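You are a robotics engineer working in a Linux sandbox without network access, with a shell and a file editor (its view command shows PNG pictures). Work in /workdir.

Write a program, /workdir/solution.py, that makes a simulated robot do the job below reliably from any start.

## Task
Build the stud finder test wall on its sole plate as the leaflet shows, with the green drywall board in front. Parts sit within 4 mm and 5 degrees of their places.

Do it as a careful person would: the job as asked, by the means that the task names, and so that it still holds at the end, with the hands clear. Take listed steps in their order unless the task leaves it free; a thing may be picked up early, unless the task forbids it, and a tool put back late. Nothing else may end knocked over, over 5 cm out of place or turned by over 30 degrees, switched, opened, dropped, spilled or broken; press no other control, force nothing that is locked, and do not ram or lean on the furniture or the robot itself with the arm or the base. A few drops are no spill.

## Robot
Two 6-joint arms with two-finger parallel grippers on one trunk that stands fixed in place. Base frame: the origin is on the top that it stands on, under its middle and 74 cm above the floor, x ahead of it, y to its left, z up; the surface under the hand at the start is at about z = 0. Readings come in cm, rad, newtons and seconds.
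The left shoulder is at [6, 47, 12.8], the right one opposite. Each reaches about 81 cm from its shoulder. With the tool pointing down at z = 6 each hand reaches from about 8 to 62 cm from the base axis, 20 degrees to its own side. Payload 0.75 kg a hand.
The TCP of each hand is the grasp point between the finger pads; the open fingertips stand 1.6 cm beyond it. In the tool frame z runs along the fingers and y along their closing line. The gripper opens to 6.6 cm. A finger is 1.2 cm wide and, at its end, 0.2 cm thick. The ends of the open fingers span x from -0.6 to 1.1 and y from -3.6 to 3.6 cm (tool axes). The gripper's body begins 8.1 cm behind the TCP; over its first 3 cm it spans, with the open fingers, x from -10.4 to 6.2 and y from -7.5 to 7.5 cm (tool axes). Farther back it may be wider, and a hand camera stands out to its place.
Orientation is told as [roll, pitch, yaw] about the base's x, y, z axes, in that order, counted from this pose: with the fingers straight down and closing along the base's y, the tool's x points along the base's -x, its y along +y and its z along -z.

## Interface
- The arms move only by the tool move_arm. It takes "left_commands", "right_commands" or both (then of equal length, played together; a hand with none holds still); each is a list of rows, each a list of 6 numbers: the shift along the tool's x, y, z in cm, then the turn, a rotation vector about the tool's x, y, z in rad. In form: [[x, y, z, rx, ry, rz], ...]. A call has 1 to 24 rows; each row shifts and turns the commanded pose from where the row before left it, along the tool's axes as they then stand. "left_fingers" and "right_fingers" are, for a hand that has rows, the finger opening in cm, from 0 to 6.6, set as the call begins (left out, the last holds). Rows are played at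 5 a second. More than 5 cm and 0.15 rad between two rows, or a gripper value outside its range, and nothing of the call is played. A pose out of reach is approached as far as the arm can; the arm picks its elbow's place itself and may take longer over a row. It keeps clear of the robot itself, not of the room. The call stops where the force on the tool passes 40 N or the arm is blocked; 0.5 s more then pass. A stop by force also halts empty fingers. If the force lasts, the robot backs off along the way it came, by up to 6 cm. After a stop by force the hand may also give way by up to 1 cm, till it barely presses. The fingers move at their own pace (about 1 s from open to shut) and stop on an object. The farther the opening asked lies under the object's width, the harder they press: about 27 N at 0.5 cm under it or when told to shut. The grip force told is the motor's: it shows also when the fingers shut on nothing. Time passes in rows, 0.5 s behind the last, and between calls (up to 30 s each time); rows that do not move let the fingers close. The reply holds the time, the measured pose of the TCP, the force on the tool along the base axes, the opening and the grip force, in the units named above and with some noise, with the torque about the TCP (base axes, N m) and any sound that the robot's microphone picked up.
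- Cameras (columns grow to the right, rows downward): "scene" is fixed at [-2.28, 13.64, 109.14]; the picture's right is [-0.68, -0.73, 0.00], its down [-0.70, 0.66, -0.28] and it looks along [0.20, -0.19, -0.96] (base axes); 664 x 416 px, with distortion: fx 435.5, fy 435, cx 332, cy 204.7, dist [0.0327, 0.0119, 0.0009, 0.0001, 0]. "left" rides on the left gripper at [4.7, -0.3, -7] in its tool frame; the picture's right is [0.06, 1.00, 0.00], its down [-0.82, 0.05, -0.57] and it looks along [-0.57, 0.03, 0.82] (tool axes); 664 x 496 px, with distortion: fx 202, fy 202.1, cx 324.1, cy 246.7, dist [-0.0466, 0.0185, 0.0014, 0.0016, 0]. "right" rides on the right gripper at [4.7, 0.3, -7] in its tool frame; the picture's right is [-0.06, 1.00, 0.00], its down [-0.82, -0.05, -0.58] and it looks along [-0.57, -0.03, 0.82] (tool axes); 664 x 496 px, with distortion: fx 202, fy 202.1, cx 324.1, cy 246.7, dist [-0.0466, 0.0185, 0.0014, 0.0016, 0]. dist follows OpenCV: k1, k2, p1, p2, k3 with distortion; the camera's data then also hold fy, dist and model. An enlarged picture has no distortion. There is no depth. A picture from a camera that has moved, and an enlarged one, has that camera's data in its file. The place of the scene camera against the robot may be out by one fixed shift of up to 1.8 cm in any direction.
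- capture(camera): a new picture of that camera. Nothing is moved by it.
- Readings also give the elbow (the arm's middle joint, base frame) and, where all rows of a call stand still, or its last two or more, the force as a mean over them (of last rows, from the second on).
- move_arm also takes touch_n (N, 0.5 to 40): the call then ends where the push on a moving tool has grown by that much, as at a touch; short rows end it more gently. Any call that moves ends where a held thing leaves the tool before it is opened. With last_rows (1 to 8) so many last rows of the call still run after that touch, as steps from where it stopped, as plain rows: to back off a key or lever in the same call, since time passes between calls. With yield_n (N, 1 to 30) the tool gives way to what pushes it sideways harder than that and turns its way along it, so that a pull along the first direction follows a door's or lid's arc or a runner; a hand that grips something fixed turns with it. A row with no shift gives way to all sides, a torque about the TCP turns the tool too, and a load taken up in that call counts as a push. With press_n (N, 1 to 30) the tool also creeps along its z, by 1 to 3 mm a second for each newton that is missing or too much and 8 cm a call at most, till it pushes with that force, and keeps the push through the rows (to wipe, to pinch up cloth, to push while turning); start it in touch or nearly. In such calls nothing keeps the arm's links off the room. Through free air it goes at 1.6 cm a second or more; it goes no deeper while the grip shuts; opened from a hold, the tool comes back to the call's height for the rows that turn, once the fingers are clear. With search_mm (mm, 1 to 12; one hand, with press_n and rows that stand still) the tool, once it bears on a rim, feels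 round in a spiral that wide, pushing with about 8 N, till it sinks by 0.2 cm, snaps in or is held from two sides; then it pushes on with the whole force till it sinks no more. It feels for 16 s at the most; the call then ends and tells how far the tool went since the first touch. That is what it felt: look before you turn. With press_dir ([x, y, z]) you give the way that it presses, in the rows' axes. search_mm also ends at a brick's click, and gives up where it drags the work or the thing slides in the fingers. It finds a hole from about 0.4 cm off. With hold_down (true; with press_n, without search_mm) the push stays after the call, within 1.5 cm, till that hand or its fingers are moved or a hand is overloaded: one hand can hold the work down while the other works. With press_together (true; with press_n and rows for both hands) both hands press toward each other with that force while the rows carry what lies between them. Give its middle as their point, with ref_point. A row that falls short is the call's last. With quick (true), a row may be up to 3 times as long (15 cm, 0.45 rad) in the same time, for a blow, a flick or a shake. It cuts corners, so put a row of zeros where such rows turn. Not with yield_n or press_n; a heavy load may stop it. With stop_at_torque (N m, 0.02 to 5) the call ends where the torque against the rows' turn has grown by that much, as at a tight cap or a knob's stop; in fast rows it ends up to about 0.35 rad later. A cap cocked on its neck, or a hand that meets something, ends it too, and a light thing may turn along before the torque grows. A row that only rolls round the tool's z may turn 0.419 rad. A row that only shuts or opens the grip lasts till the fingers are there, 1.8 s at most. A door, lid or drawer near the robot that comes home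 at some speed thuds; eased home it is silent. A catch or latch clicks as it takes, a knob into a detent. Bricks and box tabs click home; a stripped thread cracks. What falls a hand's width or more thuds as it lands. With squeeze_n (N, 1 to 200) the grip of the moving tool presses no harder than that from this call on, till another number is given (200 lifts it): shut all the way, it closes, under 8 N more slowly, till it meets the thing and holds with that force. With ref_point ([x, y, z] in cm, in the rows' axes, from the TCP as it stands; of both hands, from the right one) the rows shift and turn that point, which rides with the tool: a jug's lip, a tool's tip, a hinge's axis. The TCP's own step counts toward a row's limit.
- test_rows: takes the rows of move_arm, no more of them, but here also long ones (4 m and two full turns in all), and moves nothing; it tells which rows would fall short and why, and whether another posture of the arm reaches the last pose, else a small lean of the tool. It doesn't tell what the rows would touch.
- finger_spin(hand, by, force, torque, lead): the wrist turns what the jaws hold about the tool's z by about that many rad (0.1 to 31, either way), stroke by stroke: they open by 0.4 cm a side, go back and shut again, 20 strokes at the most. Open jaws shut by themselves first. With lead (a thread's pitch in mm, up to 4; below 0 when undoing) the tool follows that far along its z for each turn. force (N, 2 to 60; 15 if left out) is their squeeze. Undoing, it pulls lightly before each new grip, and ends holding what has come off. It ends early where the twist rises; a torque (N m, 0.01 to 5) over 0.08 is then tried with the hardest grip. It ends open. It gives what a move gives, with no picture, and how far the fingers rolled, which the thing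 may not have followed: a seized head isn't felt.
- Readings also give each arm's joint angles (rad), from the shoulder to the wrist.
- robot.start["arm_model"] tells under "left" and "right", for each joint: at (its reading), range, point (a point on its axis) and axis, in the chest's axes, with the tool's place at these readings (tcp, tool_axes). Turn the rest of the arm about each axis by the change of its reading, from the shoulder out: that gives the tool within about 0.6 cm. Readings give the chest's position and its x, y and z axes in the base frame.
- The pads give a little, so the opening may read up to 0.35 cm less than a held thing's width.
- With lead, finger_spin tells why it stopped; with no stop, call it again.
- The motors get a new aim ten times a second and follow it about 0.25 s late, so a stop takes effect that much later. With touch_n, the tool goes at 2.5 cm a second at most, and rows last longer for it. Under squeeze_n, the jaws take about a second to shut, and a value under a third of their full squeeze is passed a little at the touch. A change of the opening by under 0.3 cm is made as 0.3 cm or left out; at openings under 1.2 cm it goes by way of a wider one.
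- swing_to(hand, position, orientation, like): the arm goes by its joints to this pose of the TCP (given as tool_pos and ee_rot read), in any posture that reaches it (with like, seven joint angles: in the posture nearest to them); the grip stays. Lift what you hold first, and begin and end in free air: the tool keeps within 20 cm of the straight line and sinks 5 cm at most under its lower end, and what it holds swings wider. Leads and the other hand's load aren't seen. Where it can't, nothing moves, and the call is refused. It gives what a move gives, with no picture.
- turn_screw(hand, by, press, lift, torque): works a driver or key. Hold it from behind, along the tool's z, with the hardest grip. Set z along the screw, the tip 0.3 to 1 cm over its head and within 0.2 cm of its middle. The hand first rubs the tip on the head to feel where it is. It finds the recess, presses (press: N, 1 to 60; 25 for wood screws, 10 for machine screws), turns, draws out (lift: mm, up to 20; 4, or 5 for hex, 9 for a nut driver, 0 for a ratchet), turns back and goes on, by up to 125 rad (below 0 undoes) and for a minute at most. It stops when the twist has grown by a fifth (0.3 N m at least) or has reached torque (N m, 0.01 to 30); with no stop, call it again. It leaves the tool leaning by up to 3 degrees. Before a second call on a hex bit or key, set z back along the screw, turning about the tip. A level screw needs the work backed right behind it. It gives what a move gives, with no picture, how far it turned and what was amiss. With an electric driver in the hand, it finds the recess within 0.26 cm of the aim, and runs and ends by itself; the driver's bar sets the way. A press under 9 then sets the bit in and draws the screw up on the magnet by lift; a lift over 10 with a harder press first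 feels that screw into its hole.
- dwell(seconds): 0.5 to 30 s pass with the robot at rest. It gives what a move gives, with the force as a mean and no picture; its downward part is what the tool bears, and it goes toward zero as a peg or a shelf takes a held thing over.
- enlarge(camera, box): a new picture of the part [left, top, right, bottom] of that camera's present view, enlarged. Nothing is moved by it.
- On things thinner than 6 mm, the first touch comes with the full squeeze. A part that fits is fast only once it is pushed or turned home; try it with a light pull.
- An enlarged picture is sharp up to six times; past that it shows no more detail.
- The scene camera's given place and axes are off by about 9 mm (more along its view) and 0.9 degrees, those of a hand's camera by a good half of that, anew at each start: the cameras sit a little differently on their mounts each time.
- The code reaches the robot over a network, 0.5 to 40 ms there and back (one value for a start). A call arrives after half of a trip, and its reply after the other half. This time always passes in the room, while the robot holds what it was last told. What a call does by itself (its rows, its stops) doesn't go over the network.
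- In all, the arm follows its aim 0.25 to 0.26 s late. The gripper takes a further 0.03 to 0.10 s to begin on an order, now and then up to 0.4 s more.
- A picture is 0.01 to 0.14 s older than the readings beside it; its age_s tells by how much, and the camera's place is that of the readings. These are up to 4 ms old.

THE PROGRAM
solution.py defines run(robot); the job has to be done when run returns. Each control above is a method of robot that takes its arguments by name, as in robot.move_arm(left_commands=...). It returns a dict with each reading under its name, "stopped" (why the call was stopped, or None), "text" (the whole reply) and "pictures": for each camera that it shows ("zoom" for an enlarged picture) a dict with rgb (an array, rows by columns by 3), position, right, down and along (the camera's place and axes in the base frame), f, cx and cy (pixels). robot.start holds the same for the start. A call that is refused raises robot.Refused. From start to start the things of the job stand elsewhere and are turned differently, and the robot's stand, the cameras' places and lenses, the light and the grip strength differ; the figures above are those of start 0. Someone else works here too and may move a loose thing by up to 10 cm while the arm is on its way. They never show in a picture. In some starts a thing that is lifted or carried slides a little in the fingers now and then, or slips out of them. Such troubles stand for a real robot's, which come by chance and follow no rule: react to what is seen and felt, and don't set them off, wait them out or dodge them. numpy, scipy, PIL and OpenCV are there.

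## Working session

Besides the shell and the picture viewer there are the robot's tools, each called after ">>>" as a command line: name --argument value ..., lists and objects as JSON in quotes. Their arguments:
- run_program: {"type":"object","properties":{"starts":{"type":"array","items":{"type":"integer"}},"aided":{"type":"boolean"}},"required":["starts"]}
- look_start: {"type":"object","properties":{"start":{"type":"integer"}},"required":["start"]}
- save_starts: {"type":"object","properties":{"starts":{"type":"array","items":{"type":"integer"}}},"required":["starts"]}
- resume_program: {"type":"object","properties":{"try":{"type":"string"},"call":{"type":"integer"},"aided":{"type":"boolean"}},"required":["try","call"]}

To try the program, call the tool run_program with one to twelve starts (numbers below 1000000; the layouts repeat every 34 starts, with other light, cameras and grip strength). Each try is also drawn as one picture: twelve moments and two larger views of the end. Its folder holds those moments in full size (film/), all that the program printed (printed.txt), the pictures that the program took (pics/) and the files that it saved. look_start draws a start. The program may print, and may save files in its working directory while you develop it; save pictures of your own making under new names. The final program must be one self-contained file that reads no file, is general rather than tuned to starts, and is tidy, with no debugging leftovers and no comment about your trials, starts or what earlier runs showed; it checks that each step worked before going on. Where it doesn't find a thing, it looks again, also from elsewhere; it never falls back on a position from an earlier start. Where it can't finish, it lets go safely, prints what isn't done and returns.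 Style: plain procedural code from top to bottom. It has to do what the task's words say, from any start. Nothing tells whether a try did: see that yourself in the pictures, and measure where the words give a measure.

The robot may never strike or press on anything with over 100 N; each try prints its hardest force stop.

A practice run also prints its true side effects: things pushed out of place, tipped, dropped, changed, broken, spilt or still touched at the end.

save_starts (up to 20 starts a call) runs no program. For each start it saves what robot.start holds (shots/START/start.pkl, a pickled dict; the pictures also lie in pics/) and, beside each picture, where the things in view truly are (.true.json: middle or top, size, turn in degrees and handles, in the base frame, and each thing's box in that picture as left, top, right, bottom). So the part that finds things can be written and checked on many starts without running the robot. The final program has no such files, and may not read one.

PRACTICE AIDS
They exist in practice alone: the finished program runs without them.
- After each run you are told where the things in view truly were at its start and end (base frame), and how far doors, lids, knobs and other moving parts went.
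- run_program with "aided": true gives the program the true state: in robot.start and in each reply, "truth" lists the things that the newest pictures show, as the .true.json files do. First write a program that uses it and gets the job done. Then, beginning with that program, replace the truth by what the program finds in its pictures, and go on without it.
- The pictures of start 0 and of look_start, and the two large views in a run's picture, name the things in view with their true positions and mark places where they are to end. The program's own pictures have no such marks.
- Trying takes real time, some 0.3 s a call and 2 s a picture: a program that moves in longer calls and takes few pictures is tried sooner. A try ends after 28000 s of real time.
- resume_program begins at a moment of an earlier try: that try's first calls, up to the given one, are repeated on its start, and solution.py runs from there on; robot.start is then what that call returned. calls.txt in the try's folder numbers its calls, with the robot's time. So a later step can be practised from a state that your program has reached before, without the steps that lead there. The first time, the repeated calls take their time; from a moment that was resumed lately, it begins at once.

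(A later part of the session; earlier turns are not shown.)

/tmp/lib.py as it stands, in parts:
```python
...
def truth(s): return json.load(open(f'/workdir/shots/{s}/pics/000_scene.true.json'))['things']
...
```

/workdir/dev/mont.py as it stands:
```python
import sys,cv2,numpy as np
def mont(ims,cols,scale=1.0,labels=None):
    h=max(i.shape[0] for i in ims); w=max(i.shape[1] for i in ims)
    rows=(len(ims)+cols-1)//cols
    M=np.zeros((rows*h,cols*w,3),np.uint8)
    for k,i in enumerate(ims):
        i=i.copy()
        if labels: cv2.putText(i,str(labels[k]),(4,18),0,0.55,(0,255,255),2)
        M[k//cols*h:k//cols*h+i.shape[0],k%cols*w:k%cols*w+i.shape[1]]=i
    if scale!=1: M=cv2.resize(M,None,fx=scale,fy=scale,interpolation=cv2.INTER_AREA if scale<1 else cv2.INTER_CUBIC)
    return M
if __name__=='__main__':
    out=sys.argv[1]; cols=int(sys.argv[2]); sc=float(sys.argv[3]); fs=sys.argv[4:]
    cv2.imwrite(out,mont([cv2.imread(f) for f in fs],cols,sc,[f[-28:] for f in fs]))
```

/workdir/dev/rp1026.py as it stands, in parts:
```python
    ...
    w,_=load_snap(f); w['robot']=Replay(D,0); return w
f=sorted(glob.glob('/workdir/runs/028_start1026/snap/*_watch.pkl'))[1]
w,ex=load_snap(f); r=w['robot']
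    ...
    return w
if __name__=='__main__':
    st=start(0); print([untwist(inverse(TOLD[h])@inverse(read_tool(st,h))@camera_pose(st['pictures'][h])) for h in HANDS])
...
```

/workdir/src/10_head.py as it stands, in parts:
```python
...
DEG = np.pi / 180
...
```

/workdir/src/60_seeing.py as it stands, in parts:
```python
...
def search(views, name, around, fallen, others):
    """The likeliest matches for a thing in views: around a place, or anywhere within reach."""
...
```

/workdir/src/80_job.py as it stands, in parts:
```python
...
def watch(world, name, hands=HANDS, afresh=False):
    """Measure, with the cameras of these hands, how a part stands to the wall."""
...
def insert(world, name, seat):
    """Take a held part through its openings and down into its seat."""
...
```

View /tmp/m1.png

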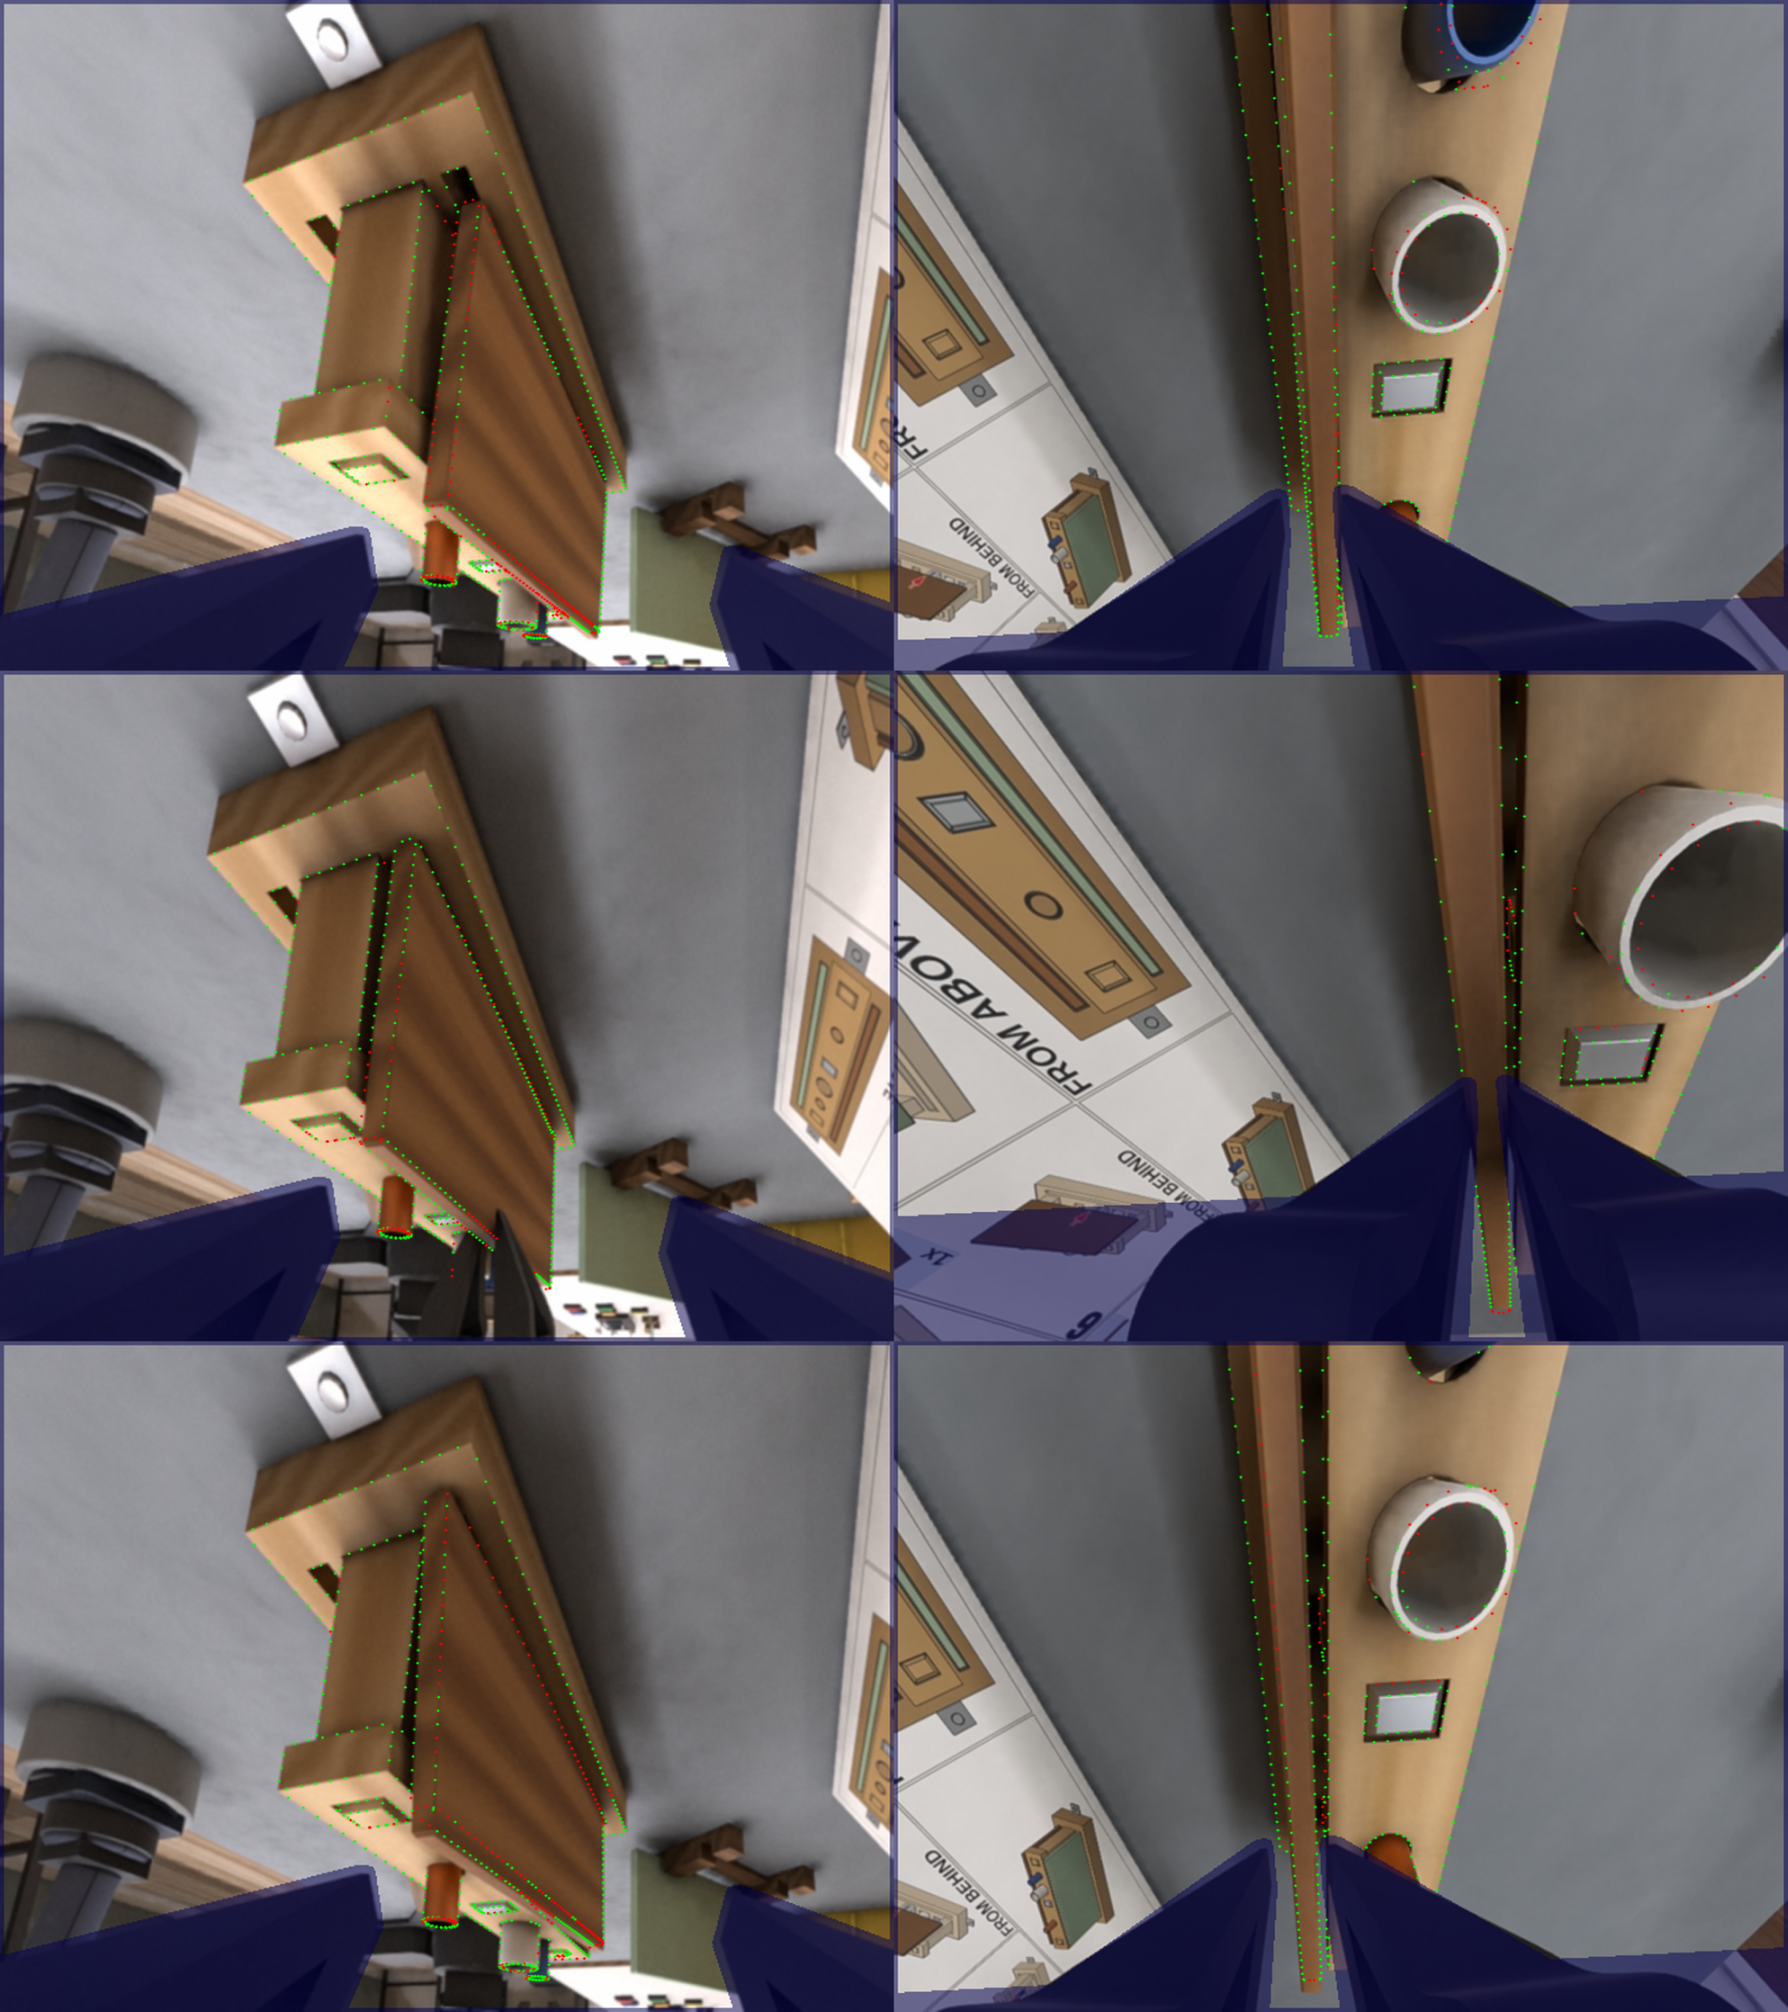

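```bash
cd /workdir && cat > dev/ag.py <<'EOF'
import glob,re,sys,numpy as np,collections
A=collections.defaultdict(list); dips=collections.defaultdict(list); picks=collections.Counter(); n=collections.Counter()
for f in sorted(glob.glob('runs/*/log.txt')):
    if int(f[5:8])<int(sys.argv[1]): continue
    last=None; k=collections.Counter()
    for l in open(f):
        if ' watch' in l: last=l
        m=re.search(r'CHOOSE (.*?) (left|right)',l)
        if m and 'True' in l: k[m.group(1)]+=1
        m=re.search(r'ENTERED (.*?) [\d.]+ dips (\d+)',l)
        if m: dips[m.group(1).rstrip(' 12')].append(int(m.group(2)))
        m=re.search(r'SEATED (.*?) foot',l)
        if m and last:
            a,b=map(int,re.search(r' m (\d+)/(\d+)',last).groups()); nm=m.group(1).rstrip(' 12'); A[nm].append((round(a/(b+6),2),f[5:-8])); n[nm]+=1; picks[nm]+=k[m.group(1)]
for k,v in A.items():
    v.sort(); print(k,len(v),'picks',picks[k],'median',v[len(v)//2][0],v[:5]); print('    dips',sorted(dips[k])[::-1][:12],'mean %.1f'%np.mean(dips[k]))
EOF
python dev/ag.py 17; grep -l "slipped" runs/*/printed.txt runs/*/log.txt | tr '\n' ' '
```

```text
pine stud 97 picks 107 median 0.87 [(0.72, '022_start18'), (0.75, '019_start10'), (0.78, '018_start11'), (0.78, '019_start5'), (0.8, '021_start24')]
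    dips [17, 7, 7, 6, 5, 4, 4, 4, 4, 4, 4, 3] mean 1.7
steel stud 46 picks 52 median 0.88 [(0.75, '022_start18'), (0.82, '017_start0'), (0.82, '018_start7'), (0.83, '017_start12'), (0.83, '018_start0')]
    dips [16, 10, 5, 5, 5, 4, 4, 2, 2, 2, 2, 1] mean 2.0
top plate 45 picks 52 median 0.93 [(0.67, '022_start31'), (0.87, '022_start18'), (0.89, '018_start7'), (0.89, '023_start67'), (0.9, '019_start1')]
    dips [7, 5, 4, 2, 2, 2, 2, 1, 1, 1, 1, 1] mean 1.4
copper pipe 43 picks 47 median 0.75 [(0.61, '024_start59'), (0.63, '022_start18'), (0.64, '021_start23'), (0.66, '017_start12'), (0.66, '018_start14')]
    dips [7, 6, 5, 4, 4, 4, 4, 4, 4, 4, 4, 3] mean 1.7
white pipe 42 picks 46 median 0.71 [(0.58, '024_start54'), (0.6, '028_start1033'), (0.64, '019_start5'), (0.64, '023_start65'), (0.65, '023_start37')]
    dips [8, 7, 4, 4, 4, 4, 4, 4, 3, 2, 2, 2] mean 1.5
blue conduit 42 picks 44 median 0.67 [(0.56, '022_start18'), (0.57, '019_start5'), (0.59, '021_start24'), (0.59, '021_start30'), (0.6, '018_start14')]
    dips [7, 6, 5, 4, 4, 4, 3, 3, 2, 2, 2, 2] mean 1.4
plywood board 43 picks 49 median 0.78 [(0.65, '021_start24'), (0.66, '023_start65'), (0.68, '019_start10'), (0.7, '019_start8'), (0.71, '020_start22')]
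    dips [18, 9, 7, 6, 6, 5, 5, 5, 5, 5, 5, 4] mean 2.7
drywall board 43 picks 46 median 0.88 [(0.67, '022_start18'), (0.73, '024_start54'), (0.76, '021_start24'), (0.77, '017_start12'), (0.79, '017_start3')]
    dips [12, 8, 6, 5, 5, 5, 5, 4, 4, 3, 2, 2] mean 2.1
runs/024_start49/printed.txt runs/025_start52/printed.txt runs/026_start1027/printed.txt runs/027_start1033/printed.txt runs/014_start2/log.txt runs/017_start12/log.txt runs/018_start11/log.txt runs/019_start6/log.txt runs/020_start19/log.txt runs/021_start29/log.txt runs/022_start2/log.txt runs/023_start65/log.txt runs/024_start49/log.txt 
```

```bash
cd /workdir; cat src/50_paths.py
```

```text
# ---------------------------------------------------------------- paths

def surface(boxes, spacing):
    """Points on the faces of boxes."""
    points = []
    for middle, half in boxes:
        marks = [np.linspace(-1, 1, int(np.ceil(2 * abs(h) / spacing)) + 1) for h in half]
        lattice = np.array(list(itertools.product(*marks)))
        points.append(middle + lattice[(abs(lattice) == 1).any(1)] * half)
    return np.vstack(points)


def room(world):
    """The table; the post and a wall at either side of the bench; and the arms' bases."""
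    left, right = (SIDE[hand] * world["arms"][hand]["wall"] for hand in HANDS)
    bases = [solid(twist(arm["errors"][:6]) @ shift(*SHOULDERS[hand][:2], 0),
                   (-18, 10, -10, 10, 0, 2.5), (-14, 5.5, -5.5, 5.5, 0, 16))
             for hand, arm in world["arms"].items()]
    return [solid(np.eye(4), (-99, 99, -99, 99, -99, 0)),
            solid(np.eye(4), (-99, 99, left, 199, 0, 99), (-99, 99, -199, right, 0, 99),
                  (-6, 6, -6, 6, 0, 7), (-16, 3, -3, 3, 0, 60), (-25, 3, -10, 10, 50, 80))] + bases


def obstacles(world, hand, without=(), more=()):
    """Boxes for the room, the other arm, and the things that this hand does not hold."""
    things = [thing for name, thing in world["things"].items()
              if name not in without and thing.get("hand") != hand]
    return solids(things + room(world) + arm_solids(world["arms"][OTHER[hand]]) + list(more))


def outline_of_hand(world, hand, opening):
    """Points on the hand and on what it holds, in the tool frame."""
    points = [surface(hand_solid(None, opening)["shape"]["boxes"], 2.4)]
    points += [apply(thing["grip"], surface(thing["shape"]["boxes"], 2.0))
               for thing in world["things"].values() if thing.get("hand") == hand]
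    return np.vstack(points)


def distances(boxes, points):
    """The distance of each point from the nearest of the boxes; below zero within one."""
    middle = (points.min(0) + points.max(0)) / 2
    beyond = np.maximum(abs(apply(boxes[0], middle[None])) - boxes[1], 0)
    away = np.linalg.norm(beyond, axis=-1)[:, 0]
    near = away <= max(away.min(), np.linalg.norm(points - middle, axis=1).max() + 9)
    outside = abs(apply(boxes[0][near], points)) - boxes[1][near]
    return (np.linalg.norm(np.maximum(outside, 0), axis=-1) + np.minimum(outside.max(-1), 0)).min(0)


def clearance(arm, q, points, boxes):
    """The gap between the boxes and the arm with the points on its hand, at readings q."""
    upper, fore, tool = true_links(arm, q)
    bones = np.vstack([apply(upper, [(-2, 0, z) for z in (16, 21, 26, 31)]),
                       apply(fore, [(0, 0, z) for z in range(4, 31, 4)])])
    return min(distances(boxes, apply(tool, points)).min(), distances(boxes, bones).min() - 4,
               3 * gap_to_base(arm, q))


def bearings(hand, T):
    """A tool pose as azimuth, radius and height about the shoulder, then yaw, lean and tilt."""
    x, y = T[:2, 3] - SHOULDERS[hand][:2]
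    yaw, pitch, tilt = Rotation.from_matrix((T @ DOWN)[:3, :3]).as_euler("ZYX")
    azimuth = np.arctan2(y, x)
    return np.array([azimuth, np.hypot(x, y), T[2, 3], wrap(yaw - azimuth), -pitch, tilt])


def from_bearings(hand, u):
    """The tool poses that have these bearings."""
    azimuth, radius, height, yaw, lean, tilt = np.moveaxis(np.asarray(u, float), -1, 0)
    T = spin(2, azimuth + yaw) @ spin(1, -lean) @ spin(0, tilt) @ DOWN
    T[..., :3, 3] = np.stack([radius * np.cos(azimuth), radius * np.sin(azimuth), height], -1)
    T[..., :2, 3] += SHOULDERS[hand][:2]
    return T


def span(a, b):
    return np.linalg.norm((b - a) * (45, 1, 1, 12, 15, 15), axis=-1)


def route(world, hand, goal, opening, gap):
    """Legs of joint angles that take the tool to a goal which has at least that gap around it."""
    arm = world["arms"][hand]
    boxes, points = obstacles(world, hand), outline_of_hand(world, hand, opening)
    ends = np.array([bearings(hand, tool_of(arm)), bearings(hand, goal)])
    end_joints = [arm["q"], joints_for(arm, goal)]
    if np.isnan(end_joints[1]).any():
        raise Trouble(f"the {hand} arm cannot reach")
    end_gaps = np.array([clearance(arm, q, points, boxes) for q in end_joints])
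    if end_gaps[1] < gap:
        raise Trouble(f"no room for the {hand} arm")

    def leg(a, b, margin):
        """The joints from a to b, if the gaps on the way keep to the margin or widen towards it."""
        u = np.linspace(a, b, int(span(a, b) / 2) + 3)
        path = joints_for(arm, from_bearings(hand, u))
        path[span(u, ends[0]) < 1e-6] = arm["q"]
        if np.isnan(path[[0, -1]]).any():
            return None
        if not (abs(np.diff(path, axis=0)) < 0.3).all():
            path = np.linspace(path[0], path[-1], len(u))
        widening = (end_gaps - 0.25 + 0.07 * margin * span(u[:, None], ends)).min(1)
        needed, order = np.minimum(margin, widening), np.argsort(np.arange(len(u)) * 0.618 % 1)
        clear = all(clearance(arm, path[i], points, boxes) >= needed[i] for i in order)
        return path if clear else None

    random = np.random.default_rng(0)
    modest = (-0.35, -18, -2, -0.3, 0, 0), (0.35, 4, 24, 0.3, 0, 0)
    bold = (-0.5, -14, -2, -0.5, -0.4, 0), (0.5, 14, 24, 0.5, 0.6, 0)
    for margin, detours in ((4.0, modest), (2.5, modest), (1.2, modest), (2.5, bold), (1.2, bold)):
        direct = leg(*ends, margin)
        if direct is not None:
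            return [direct]
        vias = []
        for end, far in (ends, ends[::-1]):
            tries = end + random.uniform(*detours, (70, 6))
            tries[::2] = end + (tries[::2] - end) * (0.1, 0.6, 1, 0, 1, 0)
            tries = sorted(tries, key=lambda via: span(end, via) + span(via, far))
            vias.append([end] + [via for via in tries if leg(end, via, margin) is not None][:24])
        ways = [[ends[0], a, b, ends[1]] for a, b in itertools.product(*vias)]
        for way in sorted(ways, key=lambda way: span(np.array(way[1:]), np.array(way[:-1])).sum()):
            if leg(way[1], way[2], margin) is not None:
                legs = [leg(a, b, margin) for a, b in zip(way, way[1:]) if span(a, b) > 1e-6]
                if all(path is not None for path in legs):
                    return legs
    raise Trouble(f"no free way for the {hand} arm")


def travel(world, hand, goal, opening=None, gap=-0.5):
    """Take the tool to a goal by a way that keeps clear of everything known."""
    arm = world["arms"][hand]
    legs = route(world, hand, goal, max(arm["opening"], opening or 0), gap)
    if not arm["in_step"]:
        with contextlib.suppress(Trouble):
            swing(world, hand, arm["q"] - droop(arm["q"]))
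    for path in legs:
        aims = pace(hand, np.vstack([arm["aim"], path[1:] - droop(path[1:])]), 3.6)
        play(world, hand, np.vstack([aims] + [aims[-1]] * 2 * (path is legs[-1])), opening)


def station(hand, inward, radius, height, lean):
    """A pose with the hand turned inward, by that many degrees, from straight ahead."""
    return from_bearings(hand, (-SIDE[hand] * inward * DEG, radius, height, 0, lean * DEG, 0))


def park(world, hand):
    home = station(hand, 22, 20, 34, 3)
    if np.linalg.norm(tool_of(world["arms"][hand])[:3, 3] - home[:3, 3]) > 3:
        travel(world, hand, home, WIDE_OPEN)
```

```bash
cd /workdir && for f in $(grep -l "slipped" runs/*/log.txt); do echo "== $f"; grep -n -m1 -B3 "slipped" $f | cut -c1-130; grep -A12 -m1 "slipped" $f | grep -m1 CHOOSE | cut -c1-130; done 2>&1 | head -70; ls runs | grep -c -E "^0(17|18|19|2)"
```

```text
== runs/014_start2/log.txt
9-[45 p13] TROUBLE in play the right arm was stopped: stopped in row 4 (right hand): the held thing left the tool; the commanded p
10-[45 p13] TROUBLE in pick the right arm was stopped: stopped in row 4 (right hand): the held thing left the tool; the commanded 
11-[45 p13] PUT BACK pine stud 1
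12:[46 p13] TROUBLE in play the pine stud 1 slipped out of the fingers
[71 p23] CHOOSE pine stud 1 right lean 28 pad [0.  0.  9.8] to [ 30.43 -14.08   1.2 ] True t=220
== runs/017_start12/log.txt
237-[704 p180] TROUBLE in play the right arm was stopped: stopped in row 6 (right hand): the held thing left the tool; the command
238-[704 p180] TROUBLE in pick the right arm was stopped: stopped in row 6 (right hand): the held thing left the tool; the command
239-[704 p180] PUT BACK drywall board
240:[705 p180] TROUBLE in play the drywall board slipped out of the fingers
[731 p190] CHOOSE drywall board right lean 36 pad [ 3.   0.  12.2] to [27.48 17.16  1.2 ] True t=1730
== runs/018_start11/log.txt
23-[92 p28]  sight moved [-0.01 -0.05 -0.01] m 97/108 | true [34.4 10.3  6.7] est-true [ 0.36 -0.1  -0.03] tilt 0
24-[94 p29]  sight moved [-0.02 -0.05 -0.03] m 94/105 | true [34.4 10.3  6.7] est-true [ 0.35 -0.08 -0.03] tilt 0
25-[99 p29] STOPPED move_arm stopped in row 7 (left hand): the held thing left the tool; the commanded pose is now the measured on
26:[99 p29] TROUBLE in play the pine stud 1 slipped out of the fingers
[130 p39] CHOOSE pine stud 1 left lean 52 pad [0.  0.  9.8] to [31.72 -2.41  1.2 ] True t=317
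== runs/019_start6/log.txt
124-[411 p133]  sight moved [ 0.12  0.06 -0.05] m 137/138 | true [20.1 33.2  0.9] est-true [-1.65  0.09 -0.  ] tilt 0
125-[416 p133] STOPPED move_arm stopped in row 11 (left hand): the held thing left the tool; the commanded pose is now the measure
126-[416 p133] TEXT heard: thud
127:[416 p133] TROUBLE in play the top plate slipped out of the fingers
[467 p153] CHOOSE top plate left lean 20 pad [0.   0.   1.15] to [30.22 -2.67 12.5 ] True t=823
== runs/020_start19/log.txt
346-[956 p225]  steer 2.50 (14) foot [0.17 0.02 4.35] lean [-1.42 -1.11] yaw -0.3 Fz 3
347-[958 p227]  watch 2 foot [0.16 0.01 4.08] lean [-1.46 -1.07] yaw -0.3 m 343/359 sole 191/191 dgrip [ 0.05 -0.    0.24] [ 0.  -
348-[966 p227] STOPPED move_arm stopped in row 6 (left hand): the held thing left the tool; the commanded pose is now the measured
349:[966 p227] TROUBLE in play the top plate slipped out of the fingers
[998 p237] CHOOSE copper pipe right lean 28 pad [ 0.   0.  13.8] to [30.16  2.51  1.2 ] True t=2505
== runs/021_start29/log.txt
71-[206 p60]  sight moved [-0.01  0.04 -0.01] m 148/153 
72-[209 p61]  sight moved [ 0.03 -0.01 -0.02] m 147/159 
73-[213 p61] STOPPED move_arm stopped in row 6 (left hand): the held thing left the tool; the commanded pose is now the measured o
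74:[213 p61] TROUBLE in play the top plate slipped out of the fingers
[242 p71] CHOOSE top plate left lean 12 pad [0.   0.   1.15] to [31.33 -2.95 12.5 ] True t=539
== runs/022_start2/log.txt
201-[623 p176]  sight moved [ 0.19 -0.05 -0.2 ] m 69/78 | true [ 47.  -34.    7.3] est-true [-0.34 -0.53  0.04] tilt 0
202-[626 p177]  sight moved [ 0.24  0.01 -0.09] m 63/78 | true [ 47.  -34.    7.3] est-true [-0.31 -0.7   0.04] tilt 0
203-[631 p177] STOPPED move_arm stopped in row 8 (right hand): the held thing left the tool; the commanded pose is now the measure
204:[631 p177] TROUBLE in play the plywood board slipped out of the fingers
[660 p187] CHOOSE plywood board right lean 0 pad [ 0.   0.  12.2] to [33.59 -3.29  1.2 ] True t=1186
== runs/023_start65/log.txt
55-[186 p50]  sight moved [ 0.14 -0.   -0.04] m 153/158 
56-[189 p51]  sight moved [ 0.04  0.01 -0.05] m 148/159 
57-[191 p51] STOPPED move_arm stopped in row 18 (left hand): the held thing left the tool; the commanded pose is now the measured 
58:[191 p51] TROUBLE in play the top plate slipped out of the fingers
[221 p61] CHOOSE top plate left lean 10 pad [0.   0.   1.15] to [32.12 -2.64 12.5 ] True t=675
== runs/024_start49/log.txt
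180-[484 p139]  sight moved [-0.05  0.01  0.  ] m 73/86 
181-[486 p140]  sight moved [-0.06 -0.    0.02] m 66/84 
182-[490 p140] STOPPED move_arm stopped in row 9 (right hand): the held thing left the tool; the commanded pose is now the measure
183:[490 p140] TROUBLE in play the plywood board slipped out of the fingers
[518 p150] CHOOSE plywood board right lean 0 pad [ 0.   0.  12.2] to [29.92 -8.23  1.2 ] True t=1319
66
```

```bash
cd /workdir && ls runs/027_start1033/film; cat runs/027_start1033/printed.txt | head -5; python - <<'EOF'
import sys; sys.path.insert(0,'dev')
import glob,cv2
from mont import mont
fs=sorted(glob.glob('runs/027_start1033/film/*.png'))
print([cv2.imread(f).shape for f in fs[-3:]])
cv2.imwrite('/tmp/m1.png',mont([cv2.imread(f) for f in fs[-2:]],2,1.0))
EOF
```

```text
00_0s.png
01_38s.png
02_92s.png
03_147s.png
04_210s.png
05_293s.png
06_369s.png
07_508s.png
08_712s.png
09_976s.png
10_1092s.png
11_1233s.png
Looking again: the plywood board slipped out of the fingers
Looking again: no way to bring the plywood board to its place
Looking again: no way to bring the plywood board to its place
Looking again: no way to bring the plywood board to its place
Looking again: no way to bring the plywood board to its place
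[(400, 640, 3), (400, 640, 3), (400, 640, 3)]
```

View /tmp/m1.png

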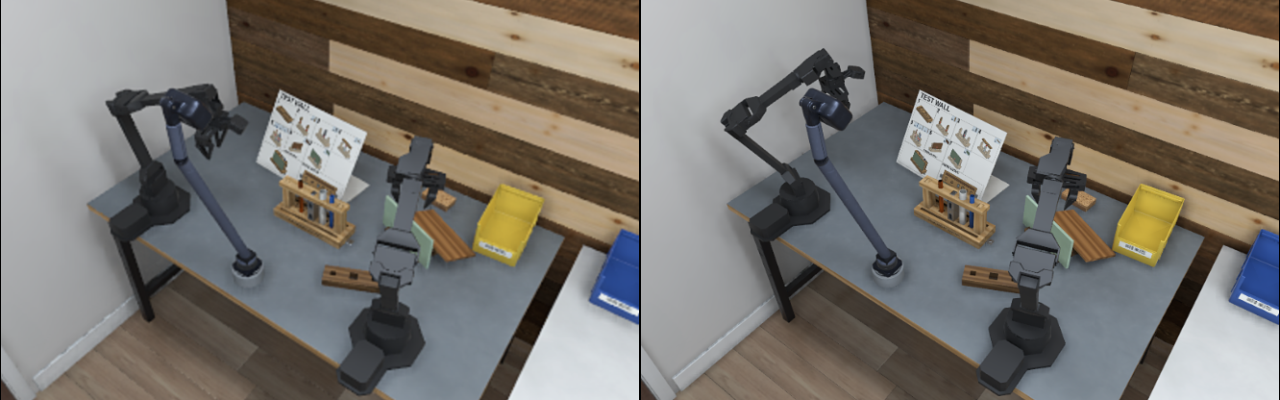

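```bash
cd /workdir/dev && cat > bb.py <<'EOF'
"""bench for board watches: cases with truth"""
import lib,re,os
from lib import *
def cases():
    out=[]
    for f in sorted(glob.glob('/workdir/runs/*/log.txt')):
        d=f[:-8]; r=os.path.basename(d)
        if int(r[:3])<17: continue
        L=open(f).read().split('\n'); S=[]
        for l in L:
            m=re.search(r'SEATED (steel stud|top plate) .*\| true \[(.*?)\]',l)
            if m: S.append(np.array(m.group(2).split(),float)[:2])
        if not S: continue
        S=np.mean(S,0); name=None; snaps=sorted(glob.glob(d+'/snap/*_watch.pkl')); nums=[int(os.path.basename(s)[:4]) for s in snaps]
        for l in L:
            m=re.search(r'CHOOSE (.*?) (left|right)',l)
            if m: name=m.group(1)
            m=re.match(r'\[(\d+) p\d+\]  watch(.)(\d) foot \[(.*?)\] lean \[(.*?)\].* m (\d+)/(\d+) .*\| true \[(.*?)\] est-true.*tilt (\d+)',l)
            if m and name and 'board' in name:
                n=int(m.group(1))-int(m.group(3))
                if n not in nums: continue
                t=np.array(m.group(8).split(),float); true=np.array([-(t[1]-S[1]),t[0]-S[0]-(3.2 if 'ply' in name else -3.2),t[2]-7.7])
                foot=np.array(m.group(4).split(),float); lean=np.array(m.group(5).split(),float)*DEG
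                out.append(dict(run=r,n=n,f=snaps[nums.index(n)],name=name,views=int(m.group(3)),afresh=m.group(2)=='*',held='dgrip' in l,true=true,est=foot+6.5*np.r_[lean,0],agree=int(m.group(6))/(int(m.group(7))+6),tilt=int(m.group(9))))
    return out
if __name__=='__main__':
    C=cases(); print(len(C))
    for nm in ('plywood board','drywall board'):
        for tag,sel in (('own',lambda c:c['views']==1),('first',lambda c:c['views']==2 and c['afresh'] and c['held']),('later',lambda c:c['views']==2 and not c['afresh']),('final',lambda c:not c['held'])):
            E=np.array([c['est']-c['true'] for c in C if c['name']==nm and sel(c)])
            print(nm,tag,len(E),'mean',E.mean(0),'rms',np.sqrt((E**2).mean(0)),'>0.3',(abs(E)>.3).sum(0))
    for c in C:
        e=c['est']-c['true']
        if c['views']==2 and abs(e).max()>.38: print(c['run'],c['n'],c['name'][:3],c['held'],c['true'],e,'%.2f'%c['agree'])
EOF
python bb.py | cut -c1-140 | head -70
```

```text
376
plywood board own 27 mean [ 0.25 -0.    0.22] rms [0.41 0.07 0.28] >0.3 [15  0  7]
plywood board first 27 mean [0.01 0.02 0.11] rms [0.12 0.06 0.17] >0.3 [1 0 2]
plywood board later 118 mean [-0.11  0.01  0.14] rms [0.2  0.07 0.19] >0.3 [13  0 20]
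plywood board final 30 mean [-0.03 -0.01 -0.05] rms [0.2  0.05 0.3 ] >0.3 [2 0 5]
drywall board own 26 mean [-0.17 -0.02  0.02] rms [0.48 0.07 0.3 ] >0.3 [13  0  6]
drywall board first 26 mean [-0.01 -0.04  0.05] rms [0.09 0.06 0.07] >0.3 [0 0 0]
drywall board later 95 mean [-0.01 -0.02  0.03] rms [0.07 0.05 0.06] >0.3 [0 0 0]
drywall board final 27 mean [-0.01 -0.    0.01] rms [0.08 0.04 0.02] >0.3 [1 0 0]
017_start11 550 ply False [0.8 0.  1. ] [-0.95  0.01 -0.68] 0.63
017_start11 554 ply False [0.8 0.  1. ] [-0.43 -0.19 -1.18] 0.57
017_start12 667 ply True [-0.4  2.   4.3] [ 0.02 -0.02  0.48] 0.85
018_start11 550 ply False [-0.  0.  0.] [-0.14  0.06 -0.7 ] 0.81
019_start10 601 ply True [-0.4  -0.05  2.9 ] [-0.5  -0.06  0.13] 0.79
019_start10 605 ply True [0.4  0.15 2.4 ] [-0.47 -0.05  0.2 ] 0.79
019_start10 610 ply True [0.8  0.15 1.4 ] [-0.53 -0.06  0.28] 0.82
019_start10 613 ply True [0.9  0.15 2.4 ] [-0.49  0.01  0.26] 0.81
019_start5 515 ply True [-0.   0.1  1.3] [-0.04  0.09  0.41] 0.86
019_start8 508 ply True [-0.7   2.05  3.8 ] [ 0.39 -0.08  0.22] 0.81
019_start8 520 ply True [ 0.1  -0.05  2.5 ] [-0.8  -0.02  0.17] 0.84
019_start8 526 ply True [ 0.8  -0.05  2.3 ] [-0.61 -0.02  0.3 ] 0.82
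019_start8 533 ply True [ 0.9  -0.05  1.2 ] [-0.49 -0.02  0.34] 0.77
019_start8 545 ply True [ 0.3  -0.05  2.4 ] [-0.46 -0.04  0.2 ] 0.79
019_start8 551 ply True [0.6  0.05 1.4 ] [-0.41 -0.08  0.2 ] 0.78
028_start1033 518 ply True [ 0.2 -0.1  1.3] [ 0.39 -0.01  0.35] 0.76
```

```bash
cd /workdir/dev && python - <<'EOF'
from lib import *
for t in truth(8):
    if 'board' in t['name']: print({k:v for k,v in t.items() if k not in('box',)})
EOF
grep -n "post\|CHOOSE ply" ../runs/019_start8/log.txt | grep -A1 "CHOOSE ply"; grep -h -A9 "CHOOSE plywood" ../runs/0{19,20,21,22,23,24}*/log.txt | grep " post" | awk '{$1="";$2="";print}' | tr -s ' ' | tr '\n' ';'; python rw.py 019_start8 526 | tail -3
```

```text
{'name': 'drywall board', 'centre': [36.8, -24.0, 7.3], 'size': [24.0, 0.9, 13.0], 'yaw': -124.0, 'tilt': 0, 'foot_top_z': [0.8, 13.8]}
{'name': 'plywood board', 'centre': [41.8, -27.4, 7.3], 'size': [24.0, 0.9, 13.0], 'yaw': -124.0, 'tilt': 0, 'foot_top_z': [0.8, 13.8]}
{'name': 'board stand', 'centre': [39.3, -25.7, 1.3], 'size': [16.4, 11.0, 2.6], 'yaw': -124.0, 'tilt': 0, 'foot_top_z': [0.0, 2.6]}
172:[486 p132] CHOOSE plywood board right lean 10 pad [ 0.   0.  12.2] to [33.49 -3.51  1.2 ] True t=870
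179:[508 p137]  post left eye-work [-26.82   1.16  22.5 ]
 post left eye-work [-25.33 8.99 22.72]; post left eye-work [-26.93 1.21 22.51]; post left eye-work [-18.45 -19.12 22.82]; post left eye-work [-26.11 9.92 35.34]; post left eye-work [-25.33 9.24 22.74]; post left eye-work [-26.82 1.16 22.5 ]; post left eye-work [-25. -9.73 22.57]; post left eye-work [-18.28 -19.49 22.86]; post left eye-work [-19.29 -18.22 23.02]; post left eye-work [-25.35 9.23 22.32]; post left eye-work [-23.93 12.09 22.62]; post left eye-work [-26.74 3.75 22.57]; post left eye-work [-24.41 -10.66 22.98]; post left eye-work [-26.08 9.23 35.07]; post left eye-work [-25.63 8.04 22.34]; post left eye-work [-25.25 9.25 22.67]; post left eye-work [-20.59 -16.95 22.5 ]; post left eye-work [-20.45 7.07 28.44]; post left eye-work [-18.51 -18.64 22.78]; post left eye-work [-18.66 -18.77 22.94]; post left eye-work [-26.92 1.88 22.46]; post left eye-work [-25.33 8.94 22.57]; post left eye-work [-26.14 -5.42 23.1 ]; post left eye-work [-18.72 -18.66 22.9 ]; post left eye-work [-29.4 3.06 16.63]; post left eye-work [-25.51 8.33 22.57]; post left eye-work [-20.23 -17.52 22.61]; post left eye-work [-24.21 11.3 22.64]; post left eye-work [-24.22 11.33 22.59]; post left eye-work [-22.68 14.47 22.86]; post left eye-work [-25.27 9.03 22.6 ]; post left eye-work [-18.03 -19.39 22.78]; post left eye-work [-23.52 12.89 22.78]; post left eye-work [-17.67 -12.31 28.78];   trial 231 277 563.0 [ 0.24 -0.03  2.61] [-0.59 -0.27]
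2.4s
{'sole plate': (115, 127), 'top plate': (111, 138), 'plywood board': (231, 277), 'pine stud 1': (0, 3), 'pine stud 2': (48, 58), 'copper pipe': (35, 48), 'blue conduit': (35, 66), 'white pipe': (60, 96), 'steel stud': (18, 20)}
```

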